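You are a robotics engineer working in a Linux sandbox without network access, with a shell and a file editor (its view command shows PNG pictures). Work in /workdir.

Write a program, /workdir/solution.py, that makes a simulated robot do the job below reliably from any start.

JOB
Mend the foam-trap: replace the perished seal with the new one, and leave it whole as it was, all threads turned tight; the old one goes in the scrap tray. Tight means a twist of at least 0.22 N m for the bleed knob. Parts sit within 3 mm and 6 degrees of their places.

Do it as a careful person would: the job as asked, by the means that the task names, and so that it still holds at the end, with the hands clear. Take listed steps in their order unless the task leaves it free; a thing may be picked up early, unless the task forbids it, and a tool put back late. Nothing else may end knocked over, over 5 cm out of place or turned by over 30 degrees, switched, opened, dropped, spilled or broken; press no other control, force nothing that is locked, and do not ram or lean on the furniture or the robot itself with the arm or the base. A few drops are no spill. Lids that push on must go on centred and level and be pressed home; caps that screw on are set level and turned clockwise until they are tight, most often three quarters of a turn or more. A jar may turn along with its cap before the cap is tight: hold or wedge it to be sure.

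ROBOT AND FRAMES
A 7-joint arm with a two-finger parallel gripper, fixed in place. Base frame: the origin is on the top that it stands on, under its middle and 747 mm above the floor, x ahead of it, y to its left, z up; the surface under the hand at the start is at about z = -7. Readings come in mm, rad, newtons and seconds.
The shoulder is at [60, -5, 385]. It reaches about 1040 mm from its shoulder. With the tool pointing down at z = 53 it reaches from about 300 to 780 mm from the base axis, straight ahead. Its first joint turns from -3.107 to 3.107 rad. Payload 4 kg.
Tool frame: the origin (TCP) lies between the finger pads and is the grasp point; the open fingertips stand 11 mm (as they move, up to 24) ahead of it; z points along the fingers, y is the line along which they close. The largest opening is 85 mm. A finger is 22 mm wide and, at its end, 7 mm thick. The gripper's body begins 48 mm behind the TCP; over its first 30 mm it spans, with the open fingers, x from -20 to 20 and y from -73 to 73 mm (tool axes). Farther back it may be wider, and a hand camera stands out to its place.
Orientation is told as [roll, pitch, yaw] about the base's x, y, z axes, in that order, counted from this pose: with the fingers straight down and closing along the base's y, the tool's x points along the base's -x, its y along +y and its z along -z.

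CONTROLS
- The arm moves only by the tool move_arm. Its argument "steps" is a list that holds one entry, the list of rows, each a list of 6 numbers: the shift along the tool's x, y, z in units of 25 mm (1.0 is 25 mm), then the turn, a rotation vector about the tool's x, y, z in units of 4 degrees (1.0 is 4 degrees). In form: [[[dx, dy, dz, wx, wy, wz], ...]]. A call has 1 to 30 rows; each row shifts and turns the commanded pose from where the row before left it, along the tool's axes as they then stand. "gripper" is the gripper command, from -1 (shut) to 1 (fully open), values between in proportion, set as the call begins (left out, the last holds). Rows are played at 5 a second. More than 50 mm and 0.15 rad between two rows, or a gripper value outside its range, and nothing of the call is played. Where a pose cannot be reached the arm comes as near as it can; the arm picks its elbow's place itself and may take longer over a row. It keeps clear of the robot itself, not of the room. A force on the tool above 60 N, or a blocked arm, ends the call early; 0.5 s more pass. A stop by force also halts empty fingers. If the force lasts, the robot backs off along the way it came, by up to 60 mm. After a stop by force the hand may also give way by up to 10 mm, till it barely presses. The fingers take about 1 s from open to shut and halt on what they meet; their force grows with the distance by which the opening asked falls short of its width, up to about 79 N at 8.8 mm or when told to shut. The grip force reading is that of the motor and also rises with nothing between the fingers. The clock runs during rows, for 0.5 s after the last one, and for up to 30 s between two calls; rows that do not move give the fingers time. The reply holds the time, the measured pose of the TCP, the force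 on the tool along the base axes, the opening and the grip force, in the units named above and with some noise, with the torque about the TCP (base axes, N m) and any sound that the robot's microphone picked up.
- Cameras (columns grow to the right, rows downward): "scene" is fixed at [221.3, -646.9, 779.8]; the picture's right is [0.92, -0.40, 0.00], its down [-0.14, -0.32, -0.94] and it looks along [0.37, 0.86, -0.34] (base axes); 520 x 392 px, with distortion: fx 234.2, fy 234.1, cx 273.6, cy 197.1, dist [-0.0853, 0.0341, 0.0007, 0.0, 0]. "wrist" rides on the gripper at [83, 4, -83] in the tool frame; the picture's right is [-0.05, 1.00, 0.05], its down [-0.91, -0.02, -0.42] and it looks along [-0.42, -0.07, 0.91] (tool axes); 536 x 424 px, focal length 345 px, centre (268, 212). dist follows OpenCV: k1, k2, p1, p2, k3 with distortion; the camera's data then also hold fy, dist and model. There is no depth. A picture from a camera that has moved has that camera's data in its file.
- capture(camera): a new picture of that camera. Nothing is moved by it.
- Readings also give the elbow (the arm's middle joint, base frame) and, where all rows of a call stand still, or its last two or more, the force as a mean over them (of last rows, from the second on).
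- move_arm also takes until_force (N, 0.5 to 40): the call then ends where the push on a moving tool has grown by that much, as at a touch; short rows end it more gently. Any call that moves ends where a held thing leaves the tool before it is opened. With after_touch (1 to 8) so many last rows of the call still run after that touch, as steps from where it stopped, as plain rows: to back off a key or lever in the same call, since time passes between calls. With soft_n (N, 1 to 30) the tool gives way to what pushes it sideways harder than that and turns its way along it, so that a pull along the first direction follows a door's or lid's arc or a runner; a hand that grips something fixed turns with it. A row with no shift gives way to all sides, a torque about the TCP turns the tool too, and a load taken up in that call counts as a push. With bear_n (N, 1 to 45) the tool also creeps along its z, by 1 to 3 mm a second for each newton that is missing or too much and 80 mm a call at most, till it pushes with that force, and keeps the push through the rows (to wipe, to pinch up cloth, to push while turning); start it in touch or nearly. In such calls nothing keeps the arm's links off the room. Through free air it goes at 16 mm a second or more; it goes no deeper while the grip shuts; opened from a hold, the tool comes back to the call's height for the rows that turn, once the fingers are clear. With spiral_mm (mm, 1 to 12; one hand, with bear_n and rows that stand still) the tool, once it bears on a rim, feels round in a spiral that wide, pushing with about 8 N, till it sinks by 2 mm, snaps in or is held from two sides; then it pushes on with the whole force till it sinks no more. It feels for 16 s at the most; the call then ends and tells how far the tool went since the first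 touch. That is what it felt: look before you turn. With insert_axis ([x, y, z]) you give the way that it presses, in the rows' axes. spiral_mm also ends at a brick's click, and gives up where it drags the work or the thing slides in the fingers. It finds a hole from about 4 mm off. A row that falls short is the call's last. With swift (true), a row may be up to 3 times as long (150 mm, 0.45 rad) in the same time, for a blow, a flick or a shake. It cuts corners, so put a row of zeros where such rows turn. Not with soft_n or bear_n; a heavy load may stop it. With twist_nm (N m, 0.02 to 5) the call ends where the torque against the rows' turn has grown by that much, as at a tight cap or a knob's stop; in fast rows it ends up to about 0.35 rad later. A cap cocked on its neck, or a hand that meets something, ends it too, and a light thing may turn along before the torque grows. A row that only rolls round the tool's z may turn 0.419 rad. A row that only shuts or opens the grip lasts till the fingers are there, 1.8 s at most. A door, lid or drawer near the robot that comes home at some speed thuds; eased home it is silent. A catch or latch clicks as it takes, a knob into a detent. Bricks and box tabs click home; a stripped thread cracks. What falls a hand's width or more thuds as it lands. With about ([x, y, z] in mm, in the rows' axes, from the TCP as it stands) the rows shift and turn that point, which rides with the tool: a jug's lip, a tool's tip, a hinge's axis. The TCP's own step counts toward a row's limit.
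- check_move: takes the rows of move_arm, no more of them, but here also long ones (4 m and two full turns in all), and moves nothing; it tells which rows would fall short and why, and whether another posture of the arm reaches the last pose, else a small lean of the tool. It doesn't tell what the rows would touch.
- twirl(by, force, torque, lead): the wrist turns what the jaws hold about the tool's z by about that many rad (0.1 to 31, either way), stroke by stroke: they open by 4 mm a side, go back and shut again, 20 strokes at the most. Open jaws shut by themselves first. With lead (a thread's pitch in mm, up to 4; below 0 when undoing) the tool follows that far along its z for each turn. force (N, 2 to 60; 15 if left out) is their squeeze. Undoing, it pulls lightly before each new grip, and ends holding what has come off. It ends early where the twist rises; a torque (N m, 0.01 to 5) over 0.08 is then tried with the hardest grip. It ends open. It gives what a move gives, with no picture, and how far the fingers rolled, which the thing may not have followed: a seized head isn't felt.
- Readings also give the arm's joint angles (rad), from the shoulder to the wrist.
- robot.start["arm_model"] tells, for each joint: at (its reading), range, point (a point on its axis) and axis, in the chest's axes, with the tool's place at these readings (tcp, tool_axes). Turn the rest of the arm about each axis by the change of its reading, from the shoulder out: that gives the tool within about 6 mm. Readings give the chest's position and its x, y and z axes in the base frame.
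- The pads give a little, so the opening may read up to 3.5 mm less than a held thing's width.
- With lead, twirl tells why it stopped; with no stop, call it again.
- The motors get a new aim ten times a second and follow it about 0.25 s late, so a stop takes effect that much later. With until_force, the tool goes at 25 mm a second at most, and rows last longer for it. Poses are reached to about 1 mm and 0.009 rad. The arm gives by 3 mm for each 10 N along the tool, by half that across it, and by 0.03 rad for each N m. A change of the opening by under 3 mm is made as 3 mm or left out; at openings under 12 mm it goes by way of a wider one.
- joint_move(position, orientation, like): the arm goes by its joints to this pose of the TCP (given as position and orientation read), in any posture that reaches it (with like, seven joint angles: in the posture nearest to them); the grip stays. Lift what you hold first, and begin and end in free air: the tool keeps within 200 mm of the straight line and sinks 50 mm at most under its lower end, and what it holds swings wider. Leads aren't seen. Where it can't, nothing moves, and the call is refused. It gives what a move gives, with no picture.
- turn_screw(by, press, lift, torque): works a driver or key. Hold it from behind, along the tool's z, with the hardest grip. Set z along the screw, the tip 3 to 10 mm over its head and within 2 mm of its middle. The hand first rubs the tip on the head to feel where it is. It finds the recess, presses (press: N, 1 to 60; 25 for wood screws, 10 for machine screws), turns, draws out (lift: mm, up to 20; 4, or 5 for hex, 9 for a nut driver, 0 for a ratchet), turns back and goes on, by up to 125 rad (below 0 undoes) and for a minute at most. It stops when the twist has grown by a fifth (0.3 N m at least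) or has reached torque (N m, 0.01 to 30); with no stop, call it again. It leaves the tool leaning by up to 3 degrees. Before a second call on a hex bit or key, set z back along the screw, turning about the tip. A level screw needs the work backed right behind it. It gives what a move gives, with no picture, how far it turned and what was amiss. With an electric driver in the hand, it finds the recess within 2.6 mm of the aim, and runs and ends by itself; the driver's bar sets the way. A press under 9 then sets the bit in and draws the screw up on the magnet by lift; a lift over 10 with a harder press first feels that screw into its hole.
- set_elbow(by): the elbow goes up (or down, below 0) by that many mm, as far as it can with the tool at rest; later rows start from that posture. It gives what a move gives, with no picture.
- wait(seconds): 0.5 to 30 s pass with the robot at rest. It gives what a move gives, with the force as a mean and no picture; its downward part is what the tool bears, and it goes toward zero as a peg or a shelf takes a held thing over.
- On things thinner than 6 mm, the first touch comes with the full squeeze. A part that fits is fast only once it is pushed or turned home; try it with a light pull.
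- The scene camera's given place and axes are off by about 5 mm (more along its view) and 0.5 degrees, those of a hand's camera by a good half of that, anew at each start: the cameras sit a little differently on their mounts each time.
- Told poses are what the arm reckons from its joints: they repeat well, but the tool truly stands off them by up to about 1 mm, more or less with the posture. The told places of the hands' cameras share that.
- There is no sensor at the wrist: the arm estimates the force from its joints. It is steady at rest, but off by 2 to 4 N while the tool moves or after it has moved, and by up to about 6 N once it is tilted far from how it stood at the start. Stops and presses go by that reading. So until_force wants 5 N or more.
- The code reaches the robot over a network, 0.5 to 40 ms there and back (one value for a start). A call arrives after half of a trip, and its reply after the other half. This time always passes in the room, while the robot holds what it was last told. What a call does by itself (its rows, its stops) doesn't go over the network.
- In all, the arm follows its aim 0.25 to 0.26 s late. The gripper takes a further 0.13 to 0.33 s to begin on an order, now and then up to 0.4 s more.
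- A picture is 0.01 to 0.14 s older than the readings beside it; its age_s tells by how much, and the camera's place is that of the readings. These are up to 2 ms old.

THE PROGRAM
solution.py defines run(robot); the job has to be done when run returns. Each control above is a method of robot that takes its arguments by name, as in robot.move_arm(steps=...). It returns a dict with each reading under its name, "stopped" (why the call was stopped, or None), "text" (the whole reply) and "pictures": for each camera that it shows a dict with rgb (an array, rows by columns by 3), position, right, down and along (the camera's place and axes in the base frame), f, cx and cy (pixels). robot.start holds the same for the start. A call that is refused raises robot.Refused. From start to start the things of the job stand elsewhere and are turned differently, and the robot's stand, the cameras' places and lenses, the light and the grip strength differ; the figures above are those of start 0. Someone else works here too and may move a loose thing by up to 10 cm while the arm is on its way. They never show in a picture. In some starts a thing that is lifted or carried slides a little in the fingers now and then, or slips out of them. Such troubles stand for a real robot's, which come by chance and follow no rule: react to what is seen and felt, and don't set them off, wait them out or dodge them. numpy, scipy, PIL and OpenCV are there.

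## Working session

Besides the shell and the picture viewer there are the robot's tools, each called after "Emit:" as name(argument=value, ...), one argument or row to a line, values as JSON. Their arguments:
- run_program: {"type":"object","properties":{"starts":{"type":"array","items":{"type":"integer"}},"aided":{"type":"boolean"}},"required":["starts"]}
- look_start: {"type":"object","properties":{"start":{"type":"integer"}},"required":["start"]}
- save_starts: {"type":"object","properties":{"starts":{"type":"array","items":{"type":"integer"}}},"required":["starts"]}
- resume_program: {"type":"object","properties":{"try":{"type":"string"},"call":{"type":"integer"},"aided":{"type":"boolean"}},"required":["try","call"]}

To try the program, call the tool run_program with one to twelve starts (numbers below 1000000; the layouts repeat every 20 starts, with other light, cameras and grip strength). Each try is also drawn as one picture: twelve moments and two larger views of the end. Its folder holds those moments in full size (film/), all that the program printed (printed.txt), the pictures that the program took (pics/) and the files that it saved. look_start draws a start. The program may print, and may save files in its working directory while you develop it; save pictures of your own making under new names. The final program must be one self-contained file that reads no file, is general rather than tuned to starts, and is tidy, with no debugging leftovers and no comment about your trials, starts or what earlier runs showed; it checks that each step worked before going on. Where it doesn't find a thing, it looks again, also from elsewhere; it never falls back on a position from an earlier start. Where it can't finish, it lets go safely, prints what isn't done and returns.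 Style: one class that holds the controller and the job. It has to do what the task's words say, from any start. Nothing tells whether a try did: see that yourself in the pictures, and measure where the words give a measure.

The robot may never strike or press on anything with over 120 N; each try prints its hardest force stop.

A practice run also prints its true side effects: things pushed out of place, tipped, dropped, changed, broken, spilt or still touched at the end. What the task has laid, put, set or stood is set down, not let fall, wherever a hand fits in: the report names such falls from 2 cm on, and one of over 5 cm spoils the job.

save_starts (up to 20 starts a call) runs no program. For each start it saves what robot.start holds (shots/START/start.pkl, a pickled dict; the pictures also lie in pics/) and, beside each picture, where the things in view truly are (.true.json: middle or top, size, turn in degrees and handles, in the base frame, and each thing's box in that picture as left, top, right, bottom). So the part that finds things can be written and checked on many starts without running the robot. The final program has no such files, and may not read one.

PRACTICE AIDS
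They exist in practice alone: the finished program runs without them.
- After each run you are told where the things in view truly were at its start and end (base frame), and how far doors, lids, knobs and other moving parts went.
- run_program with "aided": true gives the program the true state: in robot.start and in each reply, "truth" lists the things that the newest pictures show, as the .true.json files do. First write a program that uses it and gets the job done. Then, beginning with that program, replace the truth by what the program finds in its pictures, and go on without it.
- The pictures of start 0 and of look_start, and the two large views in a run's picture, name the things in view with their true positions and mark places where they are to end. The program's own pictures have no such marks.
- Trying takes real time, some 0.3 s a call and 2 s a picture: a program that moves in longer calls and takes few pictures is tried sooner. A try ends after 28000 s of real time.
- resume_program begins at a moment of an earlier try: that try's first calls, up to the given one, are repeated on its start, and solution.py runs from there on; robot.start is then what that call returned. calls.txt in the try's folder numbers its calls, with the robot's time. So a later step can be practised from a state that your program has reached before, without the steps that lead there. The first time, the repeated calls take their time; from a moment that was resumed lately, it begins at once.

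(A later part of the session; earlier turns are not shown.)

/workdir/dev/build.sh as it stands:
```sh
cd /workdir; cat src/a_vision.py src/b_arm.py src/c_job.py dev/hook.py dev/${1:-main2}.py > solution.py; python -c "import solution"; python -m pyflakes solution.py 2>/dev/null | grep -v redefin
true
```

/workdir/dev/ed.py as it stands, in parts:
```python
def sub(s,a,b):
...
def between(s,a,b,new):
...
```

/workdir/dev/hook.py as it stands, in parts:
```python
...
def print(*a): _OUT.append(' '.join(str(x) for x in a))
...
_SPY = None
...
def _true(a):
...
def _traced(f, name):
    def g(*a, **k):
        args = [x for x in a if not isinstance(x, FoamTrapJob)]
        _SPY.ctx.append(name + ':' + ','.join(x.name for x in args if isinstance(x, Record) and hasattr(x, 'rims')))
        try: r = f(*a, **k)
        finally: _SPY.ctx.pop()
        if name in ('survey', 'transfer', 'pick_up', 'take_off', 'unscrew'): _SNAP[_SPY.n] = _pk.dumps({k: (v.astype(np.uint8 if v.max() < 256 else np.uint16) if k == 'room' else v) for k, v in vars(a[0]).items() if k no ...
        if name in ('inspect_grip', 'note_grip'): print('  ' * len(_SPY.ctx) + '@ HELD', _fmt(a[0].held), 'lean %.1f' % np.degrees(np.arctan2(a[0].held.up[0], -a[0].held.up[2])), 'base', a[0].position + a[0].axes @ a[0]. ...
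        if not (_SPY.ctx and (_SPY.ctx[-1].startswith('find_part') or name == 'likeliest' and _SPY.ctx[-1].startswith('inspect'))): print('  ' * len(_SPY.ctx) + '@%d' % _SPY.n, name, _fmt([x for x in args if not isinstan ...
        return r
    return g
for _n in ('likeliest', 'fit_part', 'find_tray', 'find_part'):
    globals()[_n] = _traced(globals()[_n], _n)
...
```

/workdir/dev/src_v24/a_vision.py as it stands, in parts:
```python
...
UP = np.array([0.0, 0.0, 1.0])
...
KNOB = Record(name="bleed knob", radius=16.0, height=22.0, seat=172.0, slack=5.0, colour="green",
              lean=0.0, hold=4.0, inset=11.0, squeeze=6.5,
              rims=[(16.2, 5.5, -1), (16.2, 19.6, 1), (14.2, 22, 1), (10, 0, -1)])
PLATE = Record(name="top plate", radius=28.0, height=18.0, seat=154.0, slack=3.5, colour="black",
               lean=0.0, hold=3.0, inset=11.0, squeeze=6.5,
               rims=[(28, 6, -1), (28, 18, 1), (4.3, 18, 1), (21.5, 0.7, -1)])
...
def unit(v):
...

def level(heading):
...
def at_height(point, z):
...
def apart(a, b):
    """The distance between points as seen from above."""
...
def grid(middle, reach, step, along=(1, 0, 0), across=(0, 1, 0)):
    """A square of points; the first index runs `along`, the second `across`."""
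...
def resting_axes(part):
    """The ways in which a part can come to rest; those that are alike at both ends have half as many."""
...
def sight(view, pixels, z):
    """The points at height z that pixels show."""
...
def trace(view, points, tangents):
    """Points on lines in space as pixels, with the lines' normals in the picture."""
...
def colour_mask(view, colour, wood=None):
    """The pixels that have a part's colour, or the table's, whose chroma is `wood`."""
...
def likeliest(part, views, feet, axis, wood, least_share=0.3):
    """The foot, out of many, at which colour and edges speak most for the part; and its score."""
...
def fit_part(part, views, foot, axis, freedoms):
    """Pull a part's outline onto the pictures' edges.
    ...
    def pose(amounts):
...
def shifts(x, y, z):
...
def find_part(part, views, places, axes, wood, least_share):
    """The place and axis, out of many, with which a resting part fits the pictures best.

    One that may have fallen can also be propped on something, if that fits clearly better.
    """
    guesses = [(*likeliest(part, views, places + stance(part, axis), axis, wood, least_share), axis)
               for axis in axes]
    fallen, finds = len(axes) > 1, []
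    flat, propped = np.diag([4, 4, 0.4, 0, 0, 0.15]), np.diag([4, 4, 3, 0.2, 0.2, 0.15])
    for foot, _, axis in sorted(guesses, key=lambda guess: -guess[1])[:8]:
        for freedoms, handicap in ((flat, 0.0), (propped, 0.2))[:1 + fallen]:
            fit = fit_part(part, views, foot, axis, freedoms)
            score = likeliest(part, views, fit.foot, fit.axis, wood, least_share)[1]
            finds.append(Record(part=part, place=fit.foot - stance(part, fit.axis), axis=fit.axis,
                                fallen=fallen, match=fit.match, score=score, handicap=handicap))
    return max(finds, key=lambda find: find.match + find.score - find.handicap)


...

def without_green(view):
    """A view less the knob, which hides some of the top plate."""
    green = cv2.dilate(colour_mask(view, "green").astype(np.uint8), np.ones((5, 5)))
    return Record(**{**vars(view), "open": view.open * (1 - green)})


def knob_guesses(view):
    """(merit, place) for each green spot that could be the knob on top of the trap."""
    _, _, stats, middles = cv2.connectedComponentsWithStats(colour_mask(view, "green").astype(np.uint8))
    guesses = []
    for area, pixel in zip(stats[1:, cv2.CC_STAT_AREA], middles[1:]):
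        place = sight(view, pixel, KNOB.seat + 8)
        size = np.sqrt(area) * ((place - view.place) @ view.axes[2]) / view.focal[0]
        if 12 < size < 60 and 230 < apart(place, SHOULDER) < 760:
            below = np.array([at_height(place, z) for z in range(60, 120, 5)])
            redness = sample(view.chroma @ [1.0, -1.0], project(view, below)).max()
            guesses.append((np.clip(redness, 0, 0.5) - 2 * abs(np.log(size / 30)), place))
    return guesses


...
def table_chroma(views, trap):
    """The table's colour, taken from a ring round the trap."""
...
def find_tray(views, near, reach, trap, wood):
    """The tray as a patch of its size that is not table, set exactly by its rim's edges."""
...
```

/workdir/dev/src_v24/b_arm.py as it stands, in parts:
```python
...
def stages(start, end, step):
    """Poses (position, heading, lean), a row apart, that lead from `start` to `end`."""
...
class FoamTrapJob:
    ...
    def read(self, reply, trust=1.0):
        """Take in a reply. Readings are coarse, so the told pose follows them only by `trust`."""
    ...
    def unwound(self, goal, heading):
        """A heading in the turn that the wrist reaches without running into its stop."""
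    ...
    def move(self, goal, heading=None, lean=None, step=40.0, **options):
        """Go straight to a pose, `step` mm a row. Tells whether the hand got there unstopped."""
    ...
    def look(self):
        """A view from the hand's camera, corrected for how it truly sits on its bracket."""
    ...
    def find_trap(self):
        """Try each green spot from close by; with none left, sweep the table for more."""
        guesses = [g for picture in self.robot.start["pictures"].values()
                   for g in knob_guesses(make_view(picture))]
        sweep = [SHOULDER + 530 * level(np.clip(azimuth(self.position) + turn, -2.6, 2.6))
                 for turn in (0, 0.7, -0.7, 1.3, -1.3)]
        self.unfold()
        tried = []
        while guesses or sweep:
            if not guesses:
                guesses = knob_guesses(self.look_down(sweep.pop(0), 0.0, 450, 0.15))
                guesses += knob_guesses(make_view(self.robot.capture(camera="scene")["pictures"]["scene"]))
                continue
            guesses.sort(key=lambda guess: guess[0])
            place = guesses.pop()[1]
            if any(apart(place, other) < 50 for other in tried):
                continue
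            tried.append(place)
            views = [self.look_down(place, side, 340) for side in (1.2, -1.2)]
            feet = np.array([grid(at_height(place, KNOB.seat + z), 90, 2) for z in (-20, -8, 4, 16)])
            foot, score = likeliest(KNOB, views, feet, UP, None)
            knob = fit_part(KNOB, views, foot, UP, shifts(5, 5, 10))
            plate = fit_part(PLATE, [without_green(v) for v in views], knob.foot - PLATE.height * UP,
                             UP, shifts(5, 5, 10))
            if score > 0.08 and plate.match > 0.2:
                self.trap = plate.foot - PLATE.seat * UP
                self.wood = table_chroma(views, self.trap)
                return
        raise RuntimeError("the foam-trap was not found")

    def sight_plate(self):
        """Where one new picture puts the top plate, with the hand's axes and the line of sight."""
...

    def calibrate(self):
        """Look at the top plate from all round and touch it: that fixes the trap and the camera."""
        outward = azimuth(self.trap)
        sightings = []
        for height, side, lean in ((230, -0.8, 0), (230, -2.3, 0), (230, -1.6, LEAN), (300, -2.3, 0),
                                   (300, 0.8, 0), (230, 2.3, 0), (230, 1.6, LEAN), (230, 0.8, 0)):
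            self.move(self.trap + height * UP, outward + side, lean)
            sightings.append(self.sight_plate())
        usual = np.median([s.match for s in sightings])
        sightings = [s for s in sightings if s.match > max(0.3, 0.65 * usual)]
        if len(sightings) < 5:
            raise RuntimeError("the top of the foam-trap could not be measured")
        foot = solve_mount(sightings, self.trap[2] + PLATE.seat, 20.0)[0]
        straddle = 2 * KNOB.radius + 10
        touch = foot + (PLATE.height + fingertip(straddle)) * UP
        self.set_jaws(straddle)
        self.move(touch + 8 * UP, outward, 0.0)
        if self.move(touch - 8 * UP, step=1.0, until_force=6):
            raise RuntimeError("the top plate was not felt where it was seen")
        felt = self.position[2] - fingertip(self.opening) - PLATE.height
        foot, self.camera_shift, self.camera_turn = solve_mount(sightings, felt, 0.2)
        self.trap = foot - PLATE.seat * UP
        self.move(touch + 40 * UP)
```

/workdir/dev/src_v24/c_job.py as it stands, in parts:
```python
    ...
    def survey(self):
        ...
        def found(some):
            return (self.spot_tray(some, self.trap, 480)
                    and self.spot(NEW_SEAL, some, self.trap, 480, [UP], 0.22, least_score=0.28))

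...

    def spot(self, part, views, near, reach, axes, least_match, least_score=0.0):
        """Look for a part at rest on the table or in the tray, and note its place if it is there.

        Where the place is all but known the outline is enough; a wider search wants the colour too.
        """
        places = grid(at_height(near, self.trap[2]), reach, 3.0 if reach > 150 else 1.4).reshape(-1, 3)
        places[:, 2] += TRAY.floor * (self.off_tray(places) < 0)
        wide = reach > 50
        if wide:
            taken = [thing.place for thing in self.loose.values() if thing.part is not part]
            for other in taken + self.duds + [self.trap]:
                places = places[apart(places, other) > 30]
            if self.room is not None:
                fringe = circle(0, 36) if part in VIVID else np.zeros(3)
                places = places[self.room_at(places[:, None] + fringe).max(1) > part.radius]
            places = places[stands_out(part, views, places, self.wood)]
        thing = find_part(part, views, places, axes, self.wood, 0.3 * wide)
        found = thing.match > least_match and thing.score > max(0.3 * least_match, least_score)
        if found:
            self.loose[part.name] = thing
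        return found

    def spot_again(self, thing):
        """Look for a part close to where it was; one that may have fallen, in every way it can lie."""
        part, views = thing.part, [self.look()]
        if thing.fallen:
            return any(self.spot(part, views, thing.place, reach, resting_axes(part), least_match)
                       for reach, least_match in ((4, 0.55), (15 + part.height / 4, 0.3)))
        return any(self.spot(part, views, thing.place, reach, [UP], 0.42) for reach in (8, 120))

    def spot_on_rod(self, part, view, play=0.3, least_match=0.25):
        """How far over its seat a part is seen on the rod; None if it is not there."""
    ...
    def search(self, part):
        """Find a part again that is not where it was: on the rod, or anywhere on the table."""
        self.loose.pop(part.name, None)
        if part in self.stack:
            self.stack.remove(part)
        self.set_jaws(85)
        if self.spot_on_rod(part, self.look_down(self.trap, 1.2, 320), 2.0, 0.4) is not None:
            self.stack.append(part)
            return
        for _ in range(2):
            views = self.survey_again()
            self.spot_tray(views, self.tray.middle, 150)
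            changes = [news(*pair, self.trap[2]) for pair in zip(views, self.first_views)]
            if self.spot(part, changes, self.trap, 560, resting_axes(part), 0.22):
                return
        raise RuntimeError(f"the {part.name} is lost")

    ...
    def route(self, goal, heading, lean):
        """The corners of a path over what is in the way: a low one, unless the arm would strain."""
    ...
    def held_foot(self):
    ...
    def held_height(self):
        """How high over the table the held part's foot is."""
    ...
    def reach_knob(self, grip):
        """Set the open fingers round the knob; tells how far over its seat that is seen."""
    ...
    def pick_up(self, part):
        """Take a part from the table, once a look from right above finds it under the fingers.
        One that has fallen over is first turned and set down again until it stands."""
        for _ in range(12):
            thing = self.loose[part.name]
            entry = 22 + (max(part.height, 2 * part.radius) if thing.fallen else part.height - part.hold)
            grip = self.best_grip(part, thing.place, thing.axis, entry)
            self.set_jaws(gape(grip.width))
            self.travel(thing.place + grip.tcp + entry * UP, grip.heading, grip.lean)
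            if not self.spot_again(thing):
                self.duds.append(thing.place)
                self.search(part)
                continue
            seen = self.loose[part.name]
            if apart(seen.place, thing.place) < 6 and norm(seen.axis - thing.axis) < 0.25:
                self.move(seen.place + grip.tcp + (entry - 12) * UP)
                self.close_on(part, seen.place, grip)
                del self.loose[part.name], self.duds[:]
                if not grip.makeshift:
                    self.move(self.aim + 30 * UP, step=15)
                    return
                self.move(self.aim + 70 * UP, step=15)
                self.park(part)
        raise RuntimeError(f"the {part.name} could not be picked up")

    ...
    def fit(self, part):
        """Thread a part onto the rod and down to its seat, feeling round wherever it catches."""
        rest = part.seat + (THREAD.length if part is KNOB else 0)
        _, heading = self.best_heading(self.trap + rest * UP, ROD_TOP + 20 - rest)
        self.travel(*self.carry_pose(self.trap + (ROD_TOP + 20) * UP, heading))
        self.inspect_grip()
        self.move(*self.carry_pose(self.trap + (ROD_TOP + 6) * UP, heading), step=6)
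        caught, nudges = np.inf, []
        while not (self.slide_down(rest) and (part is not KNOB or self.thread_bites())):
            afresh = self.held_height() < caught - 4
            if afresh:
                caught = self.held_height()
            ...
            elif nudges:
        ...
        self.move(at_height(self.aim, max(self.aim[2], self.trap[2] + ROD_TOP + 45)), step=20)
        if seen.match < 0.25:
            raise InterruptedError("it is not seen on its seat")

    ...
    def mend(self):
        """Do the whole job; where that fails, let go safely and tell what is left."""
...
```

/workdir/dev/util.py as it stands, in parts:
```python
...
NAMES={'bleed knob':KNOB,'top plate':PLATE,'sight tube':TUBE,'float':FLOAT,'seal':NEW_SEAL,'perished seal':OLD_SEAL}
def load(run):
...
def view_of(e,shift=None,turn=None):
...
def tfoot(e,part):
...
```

View /workdir/runs/024_start66/film.png

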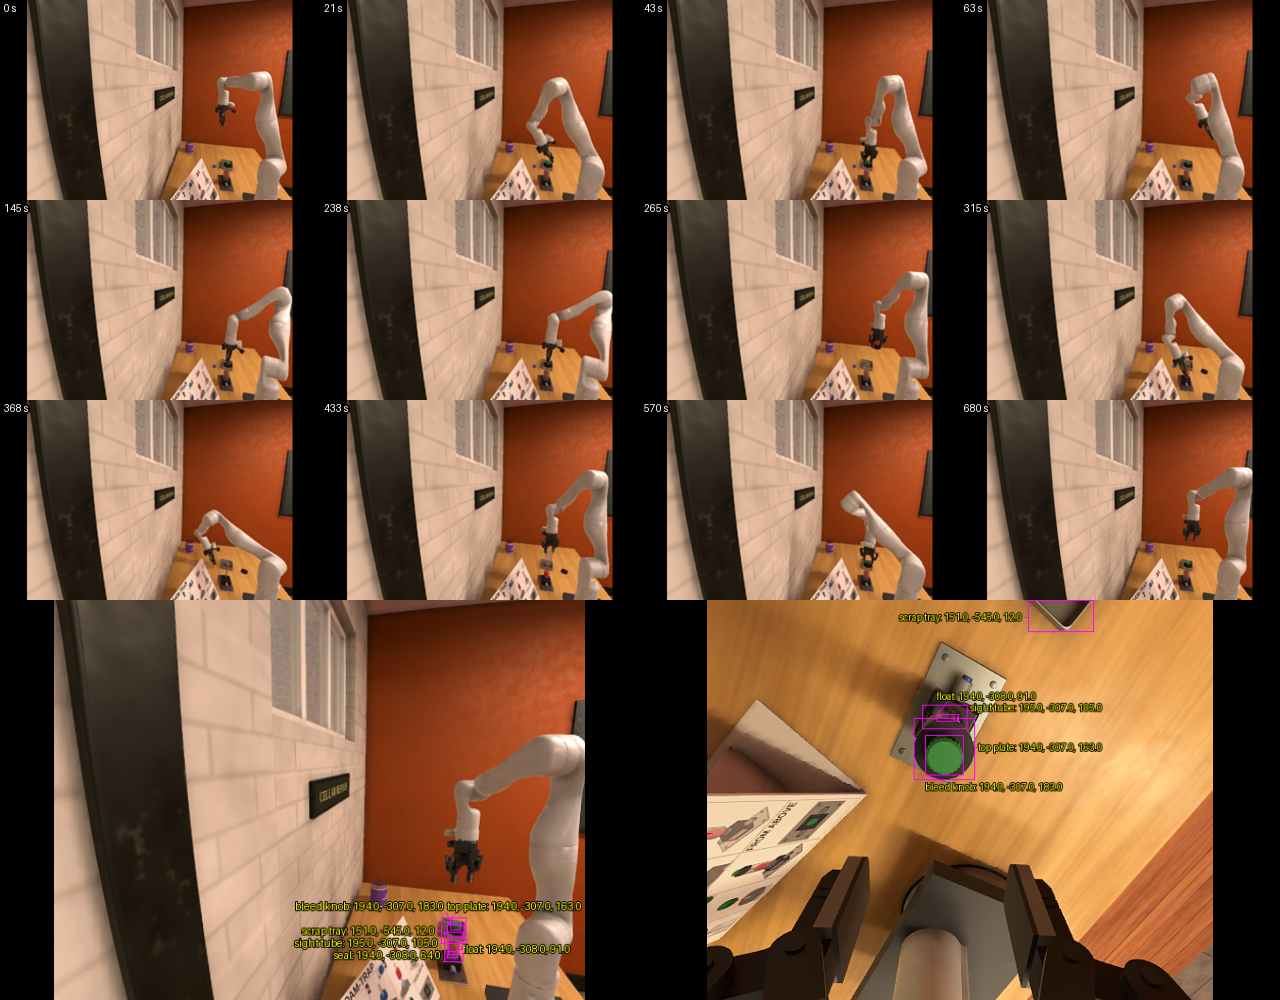

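```bash
cd /workdir && cat > dev/marg.py <<'EOF'
import sys,glob,re,collections,numpy as np
D=collections.defaultdict(list)
for run in sorted(sum([glob.glob('runs/%s*'%a) for a in sys.argv[1:]],[])):
    L=[l for l in open(run+'/trace.txt').read().split('\n') if l.lstrip().startswith('@') and 'HELD' not in l]
    for i,l in enumerate(L):
        ind=len(l)-len(l.lstrip())
        par=[];d=ind
        for k in L[i+1:]:
            e=len(k)-len(k.lstrip())
            if e<d: par.append(k.split()[1]); d=e
            if len(par)==3: break
        m=re.search(r'@(\d+) (fit_part|find_part) \(([a-z ]+).*match=([\d.]+)(?: score=([\d.]+))?',l)
        if m:
            D[('/'.join(par[::-1]),m[3],'m')].append((float(m[4]),run[6:]+':'+m[1]))
            if m[5]: D[('/'.join(par[::-1]),m[3],'s')].append((float(m[5]),run[6:]+':'+m[1]))
        m=re.search(r'@(\d+) find_tray.*score=([\d.]+)',l)
        if m: D[('/'.join(par[::-1]),'tray','s')].append((float(m[2]),run[6:]+':'+m[1]))
        m=re.search(r'@(\d+) reach_knob.*-> ([-\d.]+)',l)
        if m and par[0]=='tighten' and 'tighten' in L[i+1]: D[('rise','knob','')].append((float(m[2]),run[6:]))
for k,v in sorted(D.items()):
    v.sort(); print('%-45s %-14s %s n%d'%(*k,len(v)),[x[0] for x in v[:4]],'med',v[len(v)//2][0],'max',v[-1][0],v[0][1])
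EOF
python dev/marg.py 023 024
```

```text
mend/calibrate/sight_plate                    bleed knob     m n192 [0.26, 0.26, 0.27, 0.28] med 0.66 max 0.86 23_start29:13
mend/calibrate/sight_plate                    top plate      m n480 [0.27, 0.28, 0.29, 0.3] med 0.84 max 0.9 24_start60:19
mend/find_trap                                bleed knob     m n24 [0.3, 0.34, 0.35, 0.36] med 0.46 max 0.61 23_start33:5
mend/find_trap                                top plate      m n24 [0.25, 0.34, 0.35, 0.38] med 0.47 max 0.8 23_start33:5
mend/survey/spot                              new seal       m n24 [0.36, 0.38, 0.41, 0.48] med 0.58 max 0.83 23_start17:37
mend/survey/spot                              new seal       s n24 [0.43, 0.46, 0.47, 0.47] med 0.52 max 0.6 24_start70:37
mend/survey/spot_tray                         tray           s n24 [0.57, 0.6, 0.6, 0.63] med 0.67 max 0.73 23_start42:37
mend/transfer/fit                             float          m n22 [0.33, 0.34, 0.34, 0.35] med 0.45 max 0.62 24_start33:154
mend/transfer/fit                             new seal       m n22 [0.36, 0.44, 0.44, 0.45] med 0.49 max 0.57 24_start64:142
mend/transfer/fit                             sight tube     m n22 [0.44, 0.47, 0.48, 0.48] med 0.53 max 0.6 23_start29:175
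mend/transfer/fit                             top plate      m n22 [0.72, 0.72, 0.73, 0.73] med 0.78 max 0.84 23_start38:213
mend/withdraw/spot                            float          m n2 [0.0, 0.02] med 0.02 max 0.02 23_start33:134
mend/withdraw/spot                            float          s n2 [0.0, 0.01] med 0.01 max 0.01 23_start33:134
mend/withdraw/spot                            new seal       m n4 [0.37, 0.37, 0.38, 0.38] med 0.38 max 0.38 23_start27:37
mend/withdraw/spot                            new seal       s n4 [0.33, 0.36, 0.38, 0.39] med 0.38 max 0.39 23_start27:37
mend/withdraw/spot_on_rod                     float          m n1 [0.19] med 0.19 max 0.19 23_start33:123
mend/withdraw/spot_tray                       tray           s n6 [0.53, 0.54, 0.54, 0.55] med 0.55 max 0.74 23_start27:49
pick_up/spot_again/spot                       bleed knob     m n22 [0.73, 0.73, 0.76, 0.76] med 0.78 max 0.81 24_start64:215
pick_up/spot_again/spot                       bleed knob     s n22 [0.33, 0.35, 0.37, 0.39] med 0.43 max 0.52 24_start68:197
pick_up/spot_again/spot                       float          m n24 [0.49, 0.6, 0.61, 0.61] med 0.72 max 0.84 24_start60:136
pick_up/spot_again/spot                       float          s n24 [0.44, 0.45, 0.46, 0.49] med 0.54 max 0.61 24_start64:148
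pick_up/spot_again/spot                       new seal       m n28 [0.09, 0.11, 0.42, 0.43] med 0.54 max 0.89 24_start72:120
pick_up/spot_again/spot                       new seal       s n28 [0.01, 0.02, 0.47, 0.51] med 0.56 max 0.61 24_start72:120
pick_up/spot_again/spot                       sight tube     m n22 [0.59, 0.61, 0.62, 0.62] med 0.68 max 0.76 23_start31:198
pick_up/spot_again/spot                       sight tube     s n22 [0.18, 0.25, 0.28, 0.29] med 0.32 max 0.36 23_start38:175
pick_up/spot_again/spot                       top plate      m n26 [0.06, 0.13, 0.77, 0.77] med 0.88 max 0.92 23_start23:179
pick_up/spot_again/spot                       top plate      s n26 [0.01, 0.02, 0.45, 0.49] med 0.53 max 0.57 23_start23:179
rise                                          knob            n22 [-0.77, -0.72, -0.08, -0.04] med 0.37 max 1.1 23_start29
screw_on/fit/inspect_grip                     bleed knob     m n31 [0.6, 0.61, 0.64, 0.67] med 0.77 max 0.85 24_start66:208
set_down/spot_again/spot                      bleed knob     m n23 [0.72, 0.72, 0.74, 0.75] med 0.78 max 0.81 24_start64:61
set_down/spot_again/spot                      bleed knob     s n23 [0.33, 0.37, 0.39, 0.39] med 0.43 max 0.53 24_start68:59
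set_down/spot_again/spot                      float          m n23 [0.55, 0.58, 0.59, 0.59] med 0.75 max 0.86 24_start65:103
set_down/spot_again/spot                      float          s n23 [0.45, 0.46, 0.49, 0.49] med 0.55 max 0.63 24_start64:108
set_down/spot_again/spot                      new seal       m n2 [0.82, 0.91] med 0.91 max 0.91 23_start42:139
set_down/spot_again/spot                      new seal       s n2 [0.46, 0.57] med 0.57 max 0.57 23_start42:139
set_down/spot_again/spot                      perished seal  m n22 [0.59, 0.63, 0.63, 0.64] med 0.7 max 0.76 24_start75:114
set_down/spot_again/spot                      perished seal  s n22 [0.45, 0.47, 0.47, 0.48] med 0.51 max 0.55 24_start75:114
set_down/spot_again/spot                      sight tube     m n23 [0.62, 0.63, 0.63, 0.65] med 0.69 max 0.76 24_start75:85
set_down/spot_again/spot                      sight tube     s n23 [0.17, 0.24, 0.25, 0.29] med 0.31 max 0.34 23_start38:85
set_down/spot_again/spot                      top plate      m n24 [0.2, 0.76, 0.83, 0.84] med 0.88 max 0.92 23_start23:73
set_down/spot_again/spot                      top plate      s n24 [0.28, 0.46, 0.49, 0.5] med 0.53 max 0.58 23_start23:73
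tighten/reach_knob/spot_on_rod                bleed knob     m n88 [0.42, 0.43, 0.45, 0.49] med 0.65 max 0.85 23_start31:259
transfer/fit/inspect_grip                     float          m n23 [0.51, 0.54, 0.54, 0.59] med 0.69 max 0.82 23_start31:186
transfer/fit/inspect_grip                     new seal       m n31 [0.42, 0.47, 0.47, 0.48] med 0.53 max 0.67 23_start34:128
transfer/fit/inspect_grip                     sight tube     m n23 [0.39, 0.52, 0.55, 0.57] med 0.61 max 0.73 24_start64:180
transfer/fit/inspect_grip                     top plate      m n22 [0.71, 0.82, 0.83, 0.85] med 0.9 max 0.92 24_start64:202
transfer/scrap/spot_tray                      tray           s n22 [0.53, 0.53, 0.56, 0.56] med 0.59 max 0.62 23_start31:148
transfer/screw_on/fit                         bleed knob     m n22 [0.53, 0.55, 0.61, 0.62] med 0.66 max 0.83 24_start64:231
transfer/search/spot                          float          m n1 [0.31] med 0.31 max 0.31 23_start31:107
transfer/search/spot                          float          s n1 [0.3] med 0.3 max 0.3 23_start31:107
transfer/search/spot_on_rod                   float          m n1 [0.16] med 0.16 max 0.16 23_start31:96
transfer/search/spot_tray                     tray           s n1 [0.6] med 0.6 max 0.6 23_start31:107
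unscrew/reach_knob/spot_on_rod                bleed knob     m n69 [0.42, 0.48, 0.52, 0.54] med 0.67 max 0.78 23_start31:47
withdraw/search/spot                          float          m n1 [0.5] med 0.5 max 0.5 23_start33:110
withdraw/search/spot                          float          s n1 [0.34] med 0.34 max 0.34 23_start33:110
withdraw/search/spot_on_rod                   float          m n1 [0.19] med 0.19 max 0.19 23_start33:99
withdraw/search/spot_tray                     tray           s n1 [0.72] med 0.72 max 0.72 23_start33:110
withdraw/spot_again/spot                      float          m n1 [0.73] med 0.73 max 0.73 23_start33:114
withdraw/spot_again/spot                      float          s n1 [0.53] med 0.53 max 0.53 23_start33:114
```

```bash
cd /workdir && cat dev/t16.py; grep -h "find_part" runs/022_*/trace.txt | sed -E 's/.*part=([a-z ]+) place=\[([^]]*)\].*fallen=(\w+) match=([0-9.]+) score=([0-9.]+) handicap=([0-9.]+).*TRUE \[([^]]*)\] tilt ([0-9]+)/\1|\2|\3|\4|\5|\6|\7|\8/' | python -c "
import sys,numpy as np,collections
D=collections.defaultdict(list)
for l in sys.stdin:
    a=l.strip().split('|')
    if len(a)<8: continue
    p=np.array(a[1].split(),float); t=np.array(a[6].split(),float); d=np.hypot(*(p-t)[:2])
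    D[(a[0],a[2],'ok' if d<4 else 'near' if d<25 else 'false')].append('%.0f/%.0f'%(100*float(a[3]),100*float(a[4])))
for k in sorted(D): print(k,' '.join(sorted(D[k],key=lambda s:sum(map(int,s.split('/'))))[:14] if k[2]=='ok' else sorted(D[k],key=lambda s:-sum(map(int,s.split('/'))))[:10]))
"
```

```text
# close looks, any pose
from util import *
import re
def arr(s): return np.array([float(x) for x in s.split()])
def one(run):
    log={e['n']:e for e in load(run)}; T=open(run+'/trace.txt').read(); out=[]; g=np.random.default_rng(0)
    for n,name in re.findall(r'@(\d+) spot_again \(\{part=(.*?) place',T):
        e=log[int(n)]; part=NAMES[name.replace('new ','')]; t=e['truth'][name.replace('new ','')]; c=np.array(t['centre'])
        if apart(c,e['position'])>60 or c[2]-e['trap'][2]>60: continue
        z=e['trap'][2]+4*(name[0]=='p' and c[2]-e['trap'][2]>8)
        for reach in (4,15+part.height/4):
            f=find_part(part,[view_of(e)],grid(at_height(c+g.normal(0,2,3),z),reach,1.4).reshape(-1,3),resting_axes(part),e['wood'],0)
            if f.match>0.55: break
        tl=round(np.degrees(np.arccos(f.axis[2]))); d=apart(f.place,c); bad=d>2.5 or abs(tl-t['tilt'])>10 and not (part not in ONE_WAY_UP and t['tilt']==180 and tl==0)
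        if bad or f.match<0.55 or f.handicap or t['tilt']%90: out.append('P'*(f.handicap>0)+'%s%s:%d m%.0f'%(n,name[0],t['tilt'],f.match*100)+(' BAD(%d d%.0f)'%(tl,d) if bad else '')+(' s%.2f'%f.score if f.score<0.16 else ''))
    return run[-6:]+' '+', '.join(out)
from multiprocessing import Pool
print('\n'.join(Pool(2).map(one,sorted([r[:-10] for r in glob.glob('runs/%s*/trace.txt'%sys.argv[1])]))))
```

```bash
cd /workdir && cat > dev/t20.py <<'EOF'
# close looks: merit of true and displaced fits
from util import *
import re,collections
def one(run):
    log={e['n']:e for e in load(run)}; T=open(run+'/trace.txt').read(); out=[]; g=np.random.default_rng(0)
    for n,name in re.findall(r'@(\d+) spot_again \(\{part=(.*?) place',T):
        e=log[int(n)]; part=NAMES[name.replace('new ','')]; t=e['truth'][name.replace('new ','')]; c=np.array(t['centre'])
        if apart(c,e['position'])>60 or c[2]-e['trap'][2]>60: continue
        z=e['trap'][2]+4*(name[0]=='p' and c[2]-e['trap'][2]>8); v=[view_of(e)]
        fallen=t['tilt']>5; ax=resting_axes(part) if fallen else [UP]
        f=find_part(part,v,grid(at_height(c+g.normal(0,1.5,3),z),4,1.4).reshape(-1,3),ax,e['wood'],0)
        out.append(((name,fallen,'ok'),f.match,f.score))
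        for lo,hi in ((12,35),(60,90)):
            if fallen and lo==12: continue
            f=find_part(part,v,grid(at_height(c+g.uniform(lo,hi)*level(g.uniform(0,7)),z),8,1.4).reshape(-1,3),ax,e['wood'],0)
            if apart(f.place,c)>3: out.append(((name,fallen,'off%d'%lo),f.match,f.score))
    return out
from multiprocessing import Pool
D=collections.defaultdict(list)
for o in Pool(2).map(one,sorted([r[:-10] for a in sys.argv[1:] for r in glob.glob('runs/%s*/trace.txt'%a)])):
    for k,m,s in o: D[k].append((m,s))
for k in sorted(D): print(*k,len(D[k]),' '.join('%.0f/%.0f'%(100*m,100*s) for m,s in sorted(D[k],key=sum,reverse=k[2]!='ok')[:6]))
EOF
PYTHONPATH=dev timeout 570 python dev/t20.py 022 024
```

```text
Traceback (most recent call last):
  File "/workdir/dev/t20.py", line 2, in <module>
    from util import *
  File "/workdir/dev/util.py", line 2, in <module>
    from a_vision import *
  File "/workdir/src/a_vision.py", line 10, in <module>
    import cv2
ModuleNotFoundError: No module named 'cv2'
```

```bash
cd /workdir && timeout 570 python dev/t20.py 022 024
```

```text
bleed knob False off12 24 31/26 35/19 33/14 28/10 24/9 27/7
bleed knob False off60 39 19/4 18/5 21/2 18/3 16/2 16/2
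bleed knob False ok 39 57/37 63/34 73/33 69/39 76/33 64/47
bleed knob True off60 14 28/5 23/1 21/2 21/1 20/1 15/4
bleed knob True ok 14 37/26 39/24 41/26 45/37 51/34 61/34
float False off12 37 30/26 25/22 15/12 24/4 19/4 19/3
float False off60 37 23/1 13/1 10/4 12/2 10/2 9/1
float False ok 37 58/49 47/61 66/44 61/51 64/50 66/49
float True off60 7 21/5 24/2 20/3 20/1 15/1 10/1
float True ok 7 56/33 65/38 64/47 68/47 75/42 74/50
new seal False off12 23 70/55 21/7 22/3 19/2 18/2 17/4
new seal False off60 26 30/6 16/2 16/1 14/3 14/1 12/1
new seal False ok 26 7/1 15/17 39/56 45/54 52/55 50/57
new seal True off60 13 43/12 35/7 30/7 29/6 22/9 26/4
new seal True ok 13 53/35 47/45 51/46 53/52 55/51 59/53
perished seal False off12 12 23/8 21/4 13/8 15/4 14/4 11/7
perished seal False off60 12 15/5 12/6 12/5 12/4 10/5 11/2
perished seal False ok 12 60/45 66/47 62/53 69/48 67/50 70/48
perished seal True off60 21 38/17 39/10 35/12 35/10 22/12 24/7
perished seal True ok 21 31/19 54/43 71/27 70/30 58/43 72/30
sight tube False off12 32 33/11 23/10 23/11 18/10 19/8 19/7
sight tube False off60 32 25/15 22/5 18/7 13/7 13/4 10/4
sight tube False ok 32 51/25 63/25 63/24 62/29 62/30 62/31
sight tube True off60 12 29/11 28/11 25/13 26/9 21/11 25/4
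sight tube True ok 12 43/18 57/18 64/17 64/19 67/19 66/28
top plate False off12 36 30/12 25/16 32/6 27/5 19/14 16/17
top plate False off60 38 24/2 24/2 23/2 18/5 18/4 19/3
top plate False ok 38 76/55 86/46 76/56 88/45 83/52 83/53
top plate True off60 8 27/9 23/8 20/8 13/4 13/2 12/2
top plate True ok 8 55/31 60/35 74/33 77/48 83/42 89/37
```

```bash
cd /workdir && python - <<'EOF'
import sys; sys.path.insert(0,'dev')
from ed import *
s=open('src/c_job.py').read()
s=sub(s,"[UP], 0.22, least_score=0.28))","[UP], 0.5, least_score=0.28))")
s=sub(s,"axes, least_match, least_score=0.0):","axes, least_merit, least_score=0.1):")
s=sub(s,"found = thing.match > least_match and thing.score > max(0.3 * least_match, least_score)","found = thing.merit > least_merit and thing.score > least_score")
s=sub(s,'''resting_axes(part), least_match)
                       for reach, least_match in ((4, 0.55), (15 + part.height / 4, 0.3)))''','''resting_axes(part), least_merit)
                       for reach, least_merit in ((4, 0.85), (15 + part.height / 4, 0.5)))''')
s=sub(s,"[UP], 0.42) for reach in (8, 120))","[UP], 0.66) for reach in (8, 120))")
s=sub(s,'''resting_axes(part), 0.22):
                return
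''','''resting_axes(part), 0.31, least_score=0.06):
                return
            self.duds.clear()
''')
s=sub(s,'''        if seen.match < 0.25:
''','''        if seen.match < 0.25 and self.spot_on_rod(part, self.look(), 1.5) is None:
''')
s=sub(s,"                del self.loose[part.name], self.duds[:]\n","                del self.loose[part.name]\n                self.duds.clear()\n")
open('src/c_job.py','w').write(s)

s=open('src/a_vision.py').read()
s=sub(s,'''fallen=fallen, match=fit.match, score=score, handicap=handicap))
    return max(finds, key=lambda find: find.match + find.score - find.handicap)''','''fallen=fallen, merit=fit.match + score, score=score, handicap=handicap))
    return max(finds, key=lambda find: find.merit - find.handicap)''')
s=between(s,"def without_green(view):","def knob_guesses(",'''def sight_plate(view, trap, wood):
    """Where one view puts the top plate of a trap that is roughly known, and the line of sight."""
    feet = np.array([grid(trap + (KNOB.seat + z) * UP, 14, 1) for z in range(-12, 13, 6)])
    knob = fit_part(KNOB, [view], likeliest(KNOB, [view], feet, UP, wood)[0], UP, shifts(6, 6, 8)).foot
    green = cv2.dilate(colour_mask(view, "green").astype(np.uint8), np.ones((5, 5)))
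    rim, fits = [Record(**{**vars(view), "open": view.open * (1 - green)})], []
    for depth in (-12, -6, 0, 6):
        feet = grid(knob + depth * unit(view.place - knob) - PLATE.height * UP, 4, 0.5)
        fits.append(fit_part(PLATE, rim, likeliest(PLATE, rim, feet, UP, wood)[0], UP, shifts(6, 6, 8)))
    fit = max(fits, key=lambda fit: fit.match)
    return Record(foot=fit.foot, match=fit.match, ray=fit.foot + PLATE.height * UP - view.place)


''')
open('src/a_vision.py','w').write(s)

s=open('src/b_arm.py').read()
s=between(s,"            knob = fit_part(KNOB, views, foot, UP, shifts(5, 5, 10))","    def calibrate(",'''            self.trap = fit_part(KNOB, views, foot, UP, shifts(5, 5, 10)).foot - KNOB.seat * UP
            self.wood = table_chroma(views, self.trap)
            if score > 0.08 and np.mean([sight_plate(v, self.trap, self.wood).match for v in views]) > 0.45:
                return
        raise RuntimeError("the foam-trap was not found")

''')
s=sub(s,"sightings.append(self.sight_plate())","sightings.append(Record(**vars(sight_plate(self.look(), self.trap, self.wood)), axes=self.axes))")
open('src/b_arm.py','w').write(s)
s=open('dev/hook.py').read()
s=sub(s,"('likeliest', 'fit_part', 'find_tray', 'find_part')","('likeliest', 'fit_part', 'find_tray', 'find_part', 'sight_plate')")
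s=sub(s,"startswith('find_part')","startswith(('find_part', 'sight_plate'))")
open('dev/hook.py','w').write(s)
EOF
sed -i 's/\.\*match=(/.*(?:match|merit)=(/' dev/marg.py
cat > dev/t21.py <<'EOF'
from util import *
def one(run):
    log=load(run); es=[e for e in log if 'find_trap:' in e['ctx'] and e['cam']=='wrist']; out=run[5:]+' n%d'%len(es)
    views=[view_of(e) for e in es[-2:]]; true=tfoot(es[-1],KNOB); table=tfoot(es[-1],PLATE)-154*UP
    feet=np.array([grid(at_height(true,KNOB.seat+z),90,2) for z in (-20,-8,4,16)])
    foot,score=likeliest(KNOB,views,feet,UP,None); trap=fit_part(KNOB,views,foot,UP,shifts(5,5,10)).foot-172*UP; wood=table_chroma(views,trap)
    S=[sight_plate(v,trap,wood) for v in views]
    out+=' s%.2f err %s m %s err2 %s'%(score,trap-table,np.array([s.match for s in S]),np.mean([s.foot for s in S],0)-154*UP-table)
    return out+' cal %.2f'%min(sight_plate(view_of(e),trap,wood).match for e in log if 'calibrate:' in e['ctx'])
from multiprocessing import Pool
print('\n'.join(Pool(2).map(one,sorted([r[:-10] for a in sys.argv[1:] for r in glob.glob('runs/%s*/trace.txt'%a)]))))
EOF
timeout 570 python dev/t21.py 023 024
```

```text
023_start16 n2 s0.37 err [-0.07 -1.44 -3.61] m [0.84 0.85] err2 [ 0.73 -0.59 -2.75] cal 0.80
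023_start17 n2 s0.32 err [3.62 1.71 1.92] m [0.8  0.76] err2 [ 0.76 -1.69 -4.99] cal 0.77
023_start20 n2 s0.44 err [-0.99  1.91  0.59] m [0.71 0.86] err2 [0.49 1.51 0.21] cal 0.79
023_start23 n2 s0.45 err [-1.12  0.04  8.31] m [0.78 0.82] err2 [-1.18  0.69 -2.15] cal 0.71
023_start27 n2 s0.36 err [-0.58 -3.11  1.56] m [0.8 0.8] err2 [ 0.38 -0.97 -4.49] cal 0.66
023_start29 n2 s0.42 err [ 0.5  -0.53 -6.77] m [0.8  0.83] err2 [ 0.22 -0.36 -7.99] cal 0.80
023_start31 n2 s0.49 err [-0.06  1.    0.62] m [0.64 0.8 ] err2 [-0.6   0.91 -2.88] cal 0.76
023_start33 n2 s0.30 err [ 1.81  4.1  -0.97] m [0.78 0.84] err2 [1.03 0.41 2.1 ] cal 0.71
023_start34 n2 s0.39 err [-1.1  -1.6   9.76] m [0.83 0.71] err2 [-0.21 -0.47 -1.37] cal 0.71
023_start38 n2 s0.41 err [ 0.26 -2.33  2.01] m [0.85 0.83] err2 [ 0.4  -0.28  1.98] cal 0.82
023_start41 n2 s0.42 err [ 0.24  0.23 -3.88] m [0.79 0.87] err2 [ 1.13  0.47 -4.67] cal 0.82
023_start42 n2 s0.45 err [ 2.01 -1.3   3.79] m [0.77 0.81] err2 [-0.05 -0.95 -8.92] cal 0.74
024_start27 n2 s0.31 err [-0.83 -3.84  2.41] m [0.71 0.83] err2 [ 0.29 -1.14 -5.11] cal 0.77
024_start33 n2 s0.31 err [ 1.96  4.18 -0.1 ] m [0.76 0.85] err2 [1.11 0.39 2.  ] cal 0.74
024_start60 n2 s0.30 err [-3.04 -0.52  9.05] m [0.74 0.8 ] err2 [-1.13  1.11 -2.76] cal 0.78
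024_start62 n2 s0.47 err [-0.59 -1.02  4.18] m [0.82 0.79] err2 [-0.72 -0.23 -1.62] cal 0.80
024_start64 n2 s0.48 err [ 0.59 -0.7   2.02] m [0.81 0.81] err2 [ 0.05  1.51 -9.65] cal 0.69
024_start65 n2 s0.40 err [ 0.3  -1.13 -4.96] m [0.76 0.75] err2 [ 0.62 -0.32 -4.51] cal 0.77
024_start66 n2 s0.43 err [0.14 0.48 4.03] m [0.81 0.69] err2 [ 0.75 -0.19 -2.26] cal 0.71
024_start68 n2 s0.28 err [-1.5  -3.03 -5.23] m [0.84 0.88] err2 [-0.63 -0.25 -4.42] cal 0.77
024_start70 n2 s0.42 err [ 0.08  1.87 -0.22] m [0.71 0.8 ] err2 [ 0.47  1.74 -1.91] cal 0.62
024_start72 n2 s0.41 err [ 1.33 -2.35 -0.1 ] m [0.78 0.83] err2 [  1.23  -2.35 -16.  ] cal 0.76
024_start75 n2 s0.39 err [-0.51 -1.73 -1.06] m [0.7  0.84] err2 [0.3  0.65 0.55] cal 0.78
024_start79 n2 s0.50 err [-0.1  -0.01  3.66] m [0.7  0.77] err2 [ -1.52  -0.2  -11.89] cal 0.71
```

```bash
cd /workdir && cat > dev/main5.py <<'EOF'
def _main(job):
    rng = np.random.default_rng(int(abs(job.position).sum() * 1000) + _SEED)
    todo, travel, transfer, count = [], job.travel, job.transfer, [0]
    which = [rng.integers(0, 5)] + list(rng.choice(np.arange(5, 10), 3, replace=False))
    def dropping(*pose):
        if job.held and todo and not job.held.makeshift:
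            todo.pop()
            path, last = [], (job.aim, job.heading, job.lean)
            for c in job.route(*pose):
                c = (c[0], job.unwound(c[0], c[1]), c[2]); path += stages(last, c, 40.0); last = c
            k = int(len(path) * rng.uniform(0.1, 0.75))
            for p in path[:k + 1]: job.move(*p)
            print('DROP', job.held.part.name, 'at call', _SPY.n, 'foot %.0f over table, %.0f from trap' % (job.held_height(), apart(job.held_foot(), job.trap)))
            job.move(job.aim + 50 * unit(at_height(pose[0] - job.aim, 0)) + 30 * UP, gripper=0.8)
        travel(*pose)
    def tr(part, put):
        todo[:] = [1] * (count[0] in which); count[0] += 1; had = bool(todo)
        try:
            transfer(part, put)
            if had: print('OK', part.name, _SPY.n)
        except RuntimeError as e:
            print('FAILED', e, _SPY.n, _true([part])); raise
    job.travel, job.transfer = dropping, tr
    job.mend()
_SEED = 1
EOF
sh dev/build.sh main5; cat dev/rec.py
```

```text
import sys,glob,re,numpy as np
def arr(s): return np.array([float(x) for x in s.split()])
H={'bleed knob':22,'top plate':18,'sight tube':110,'float':42,'new seal':12,'perished seal':12}
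for run in sorted(sum([glob.glob('runs/%s*'%a) for a in sys.argv[1:]],[])):
    if not glob.glob(run+'/trace.txt'): continue
    L=open(run+'/trace.txt').read().split('\n'); out=None; print(run[5:])
    for i,l in enumerate(L):
        if l.startswith('DROP') or (out is None and l.startswith('The') and 'mended' not in l): out=[l.split(' at call')[0][4:20]]
        if out is None: continue
        m=re.search(r'@(\d+) find_part \((.*?),.*place=\[(.*?)\] axis=\[(.*?)\] fallen=\w+ match=([\d.]+) score=([\d.]+).*TRUE \[(.*?)\] tilt (\d+)',l)
        if m:
            p,a,t=arr(m[3]),arr(m[4]),arr(m[7]); ok='True' in L[i+1]; r=re.search(r'spot \(.*?,(\d+)',L[i+1])
            d=np.hypot(*(p-t)[:2]); tilt=round(np.degrees(np.arccos(np.clip(a[2],-1,1))))
            if ok or int(r[1])>20: out.append('%s:%s%s%d/%s%s m%s'%(m[1],'W' if int(r[1])>200 else '', '' if ok else 'no',tilt,m[8],' d%.0f'%d if d>2.5 else '',m[5][2:]))
        if l.startswith('The') and 'left' not in l: out.append('!'+l.split(': ')[1][:22])
        if 'out of reach' in l: out.append('SHORT')
        if re.search(r'@\d+ spot_on_rod.*-> [-\d]',l) and 'search' in L[i+1]: out.append('ROD')
        if l.startswith(('OK','FAILED')): print('  ',' '.join(out)[:520],'=>',l[:100] if l[0]=='F' else 'OK'); out=None
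```

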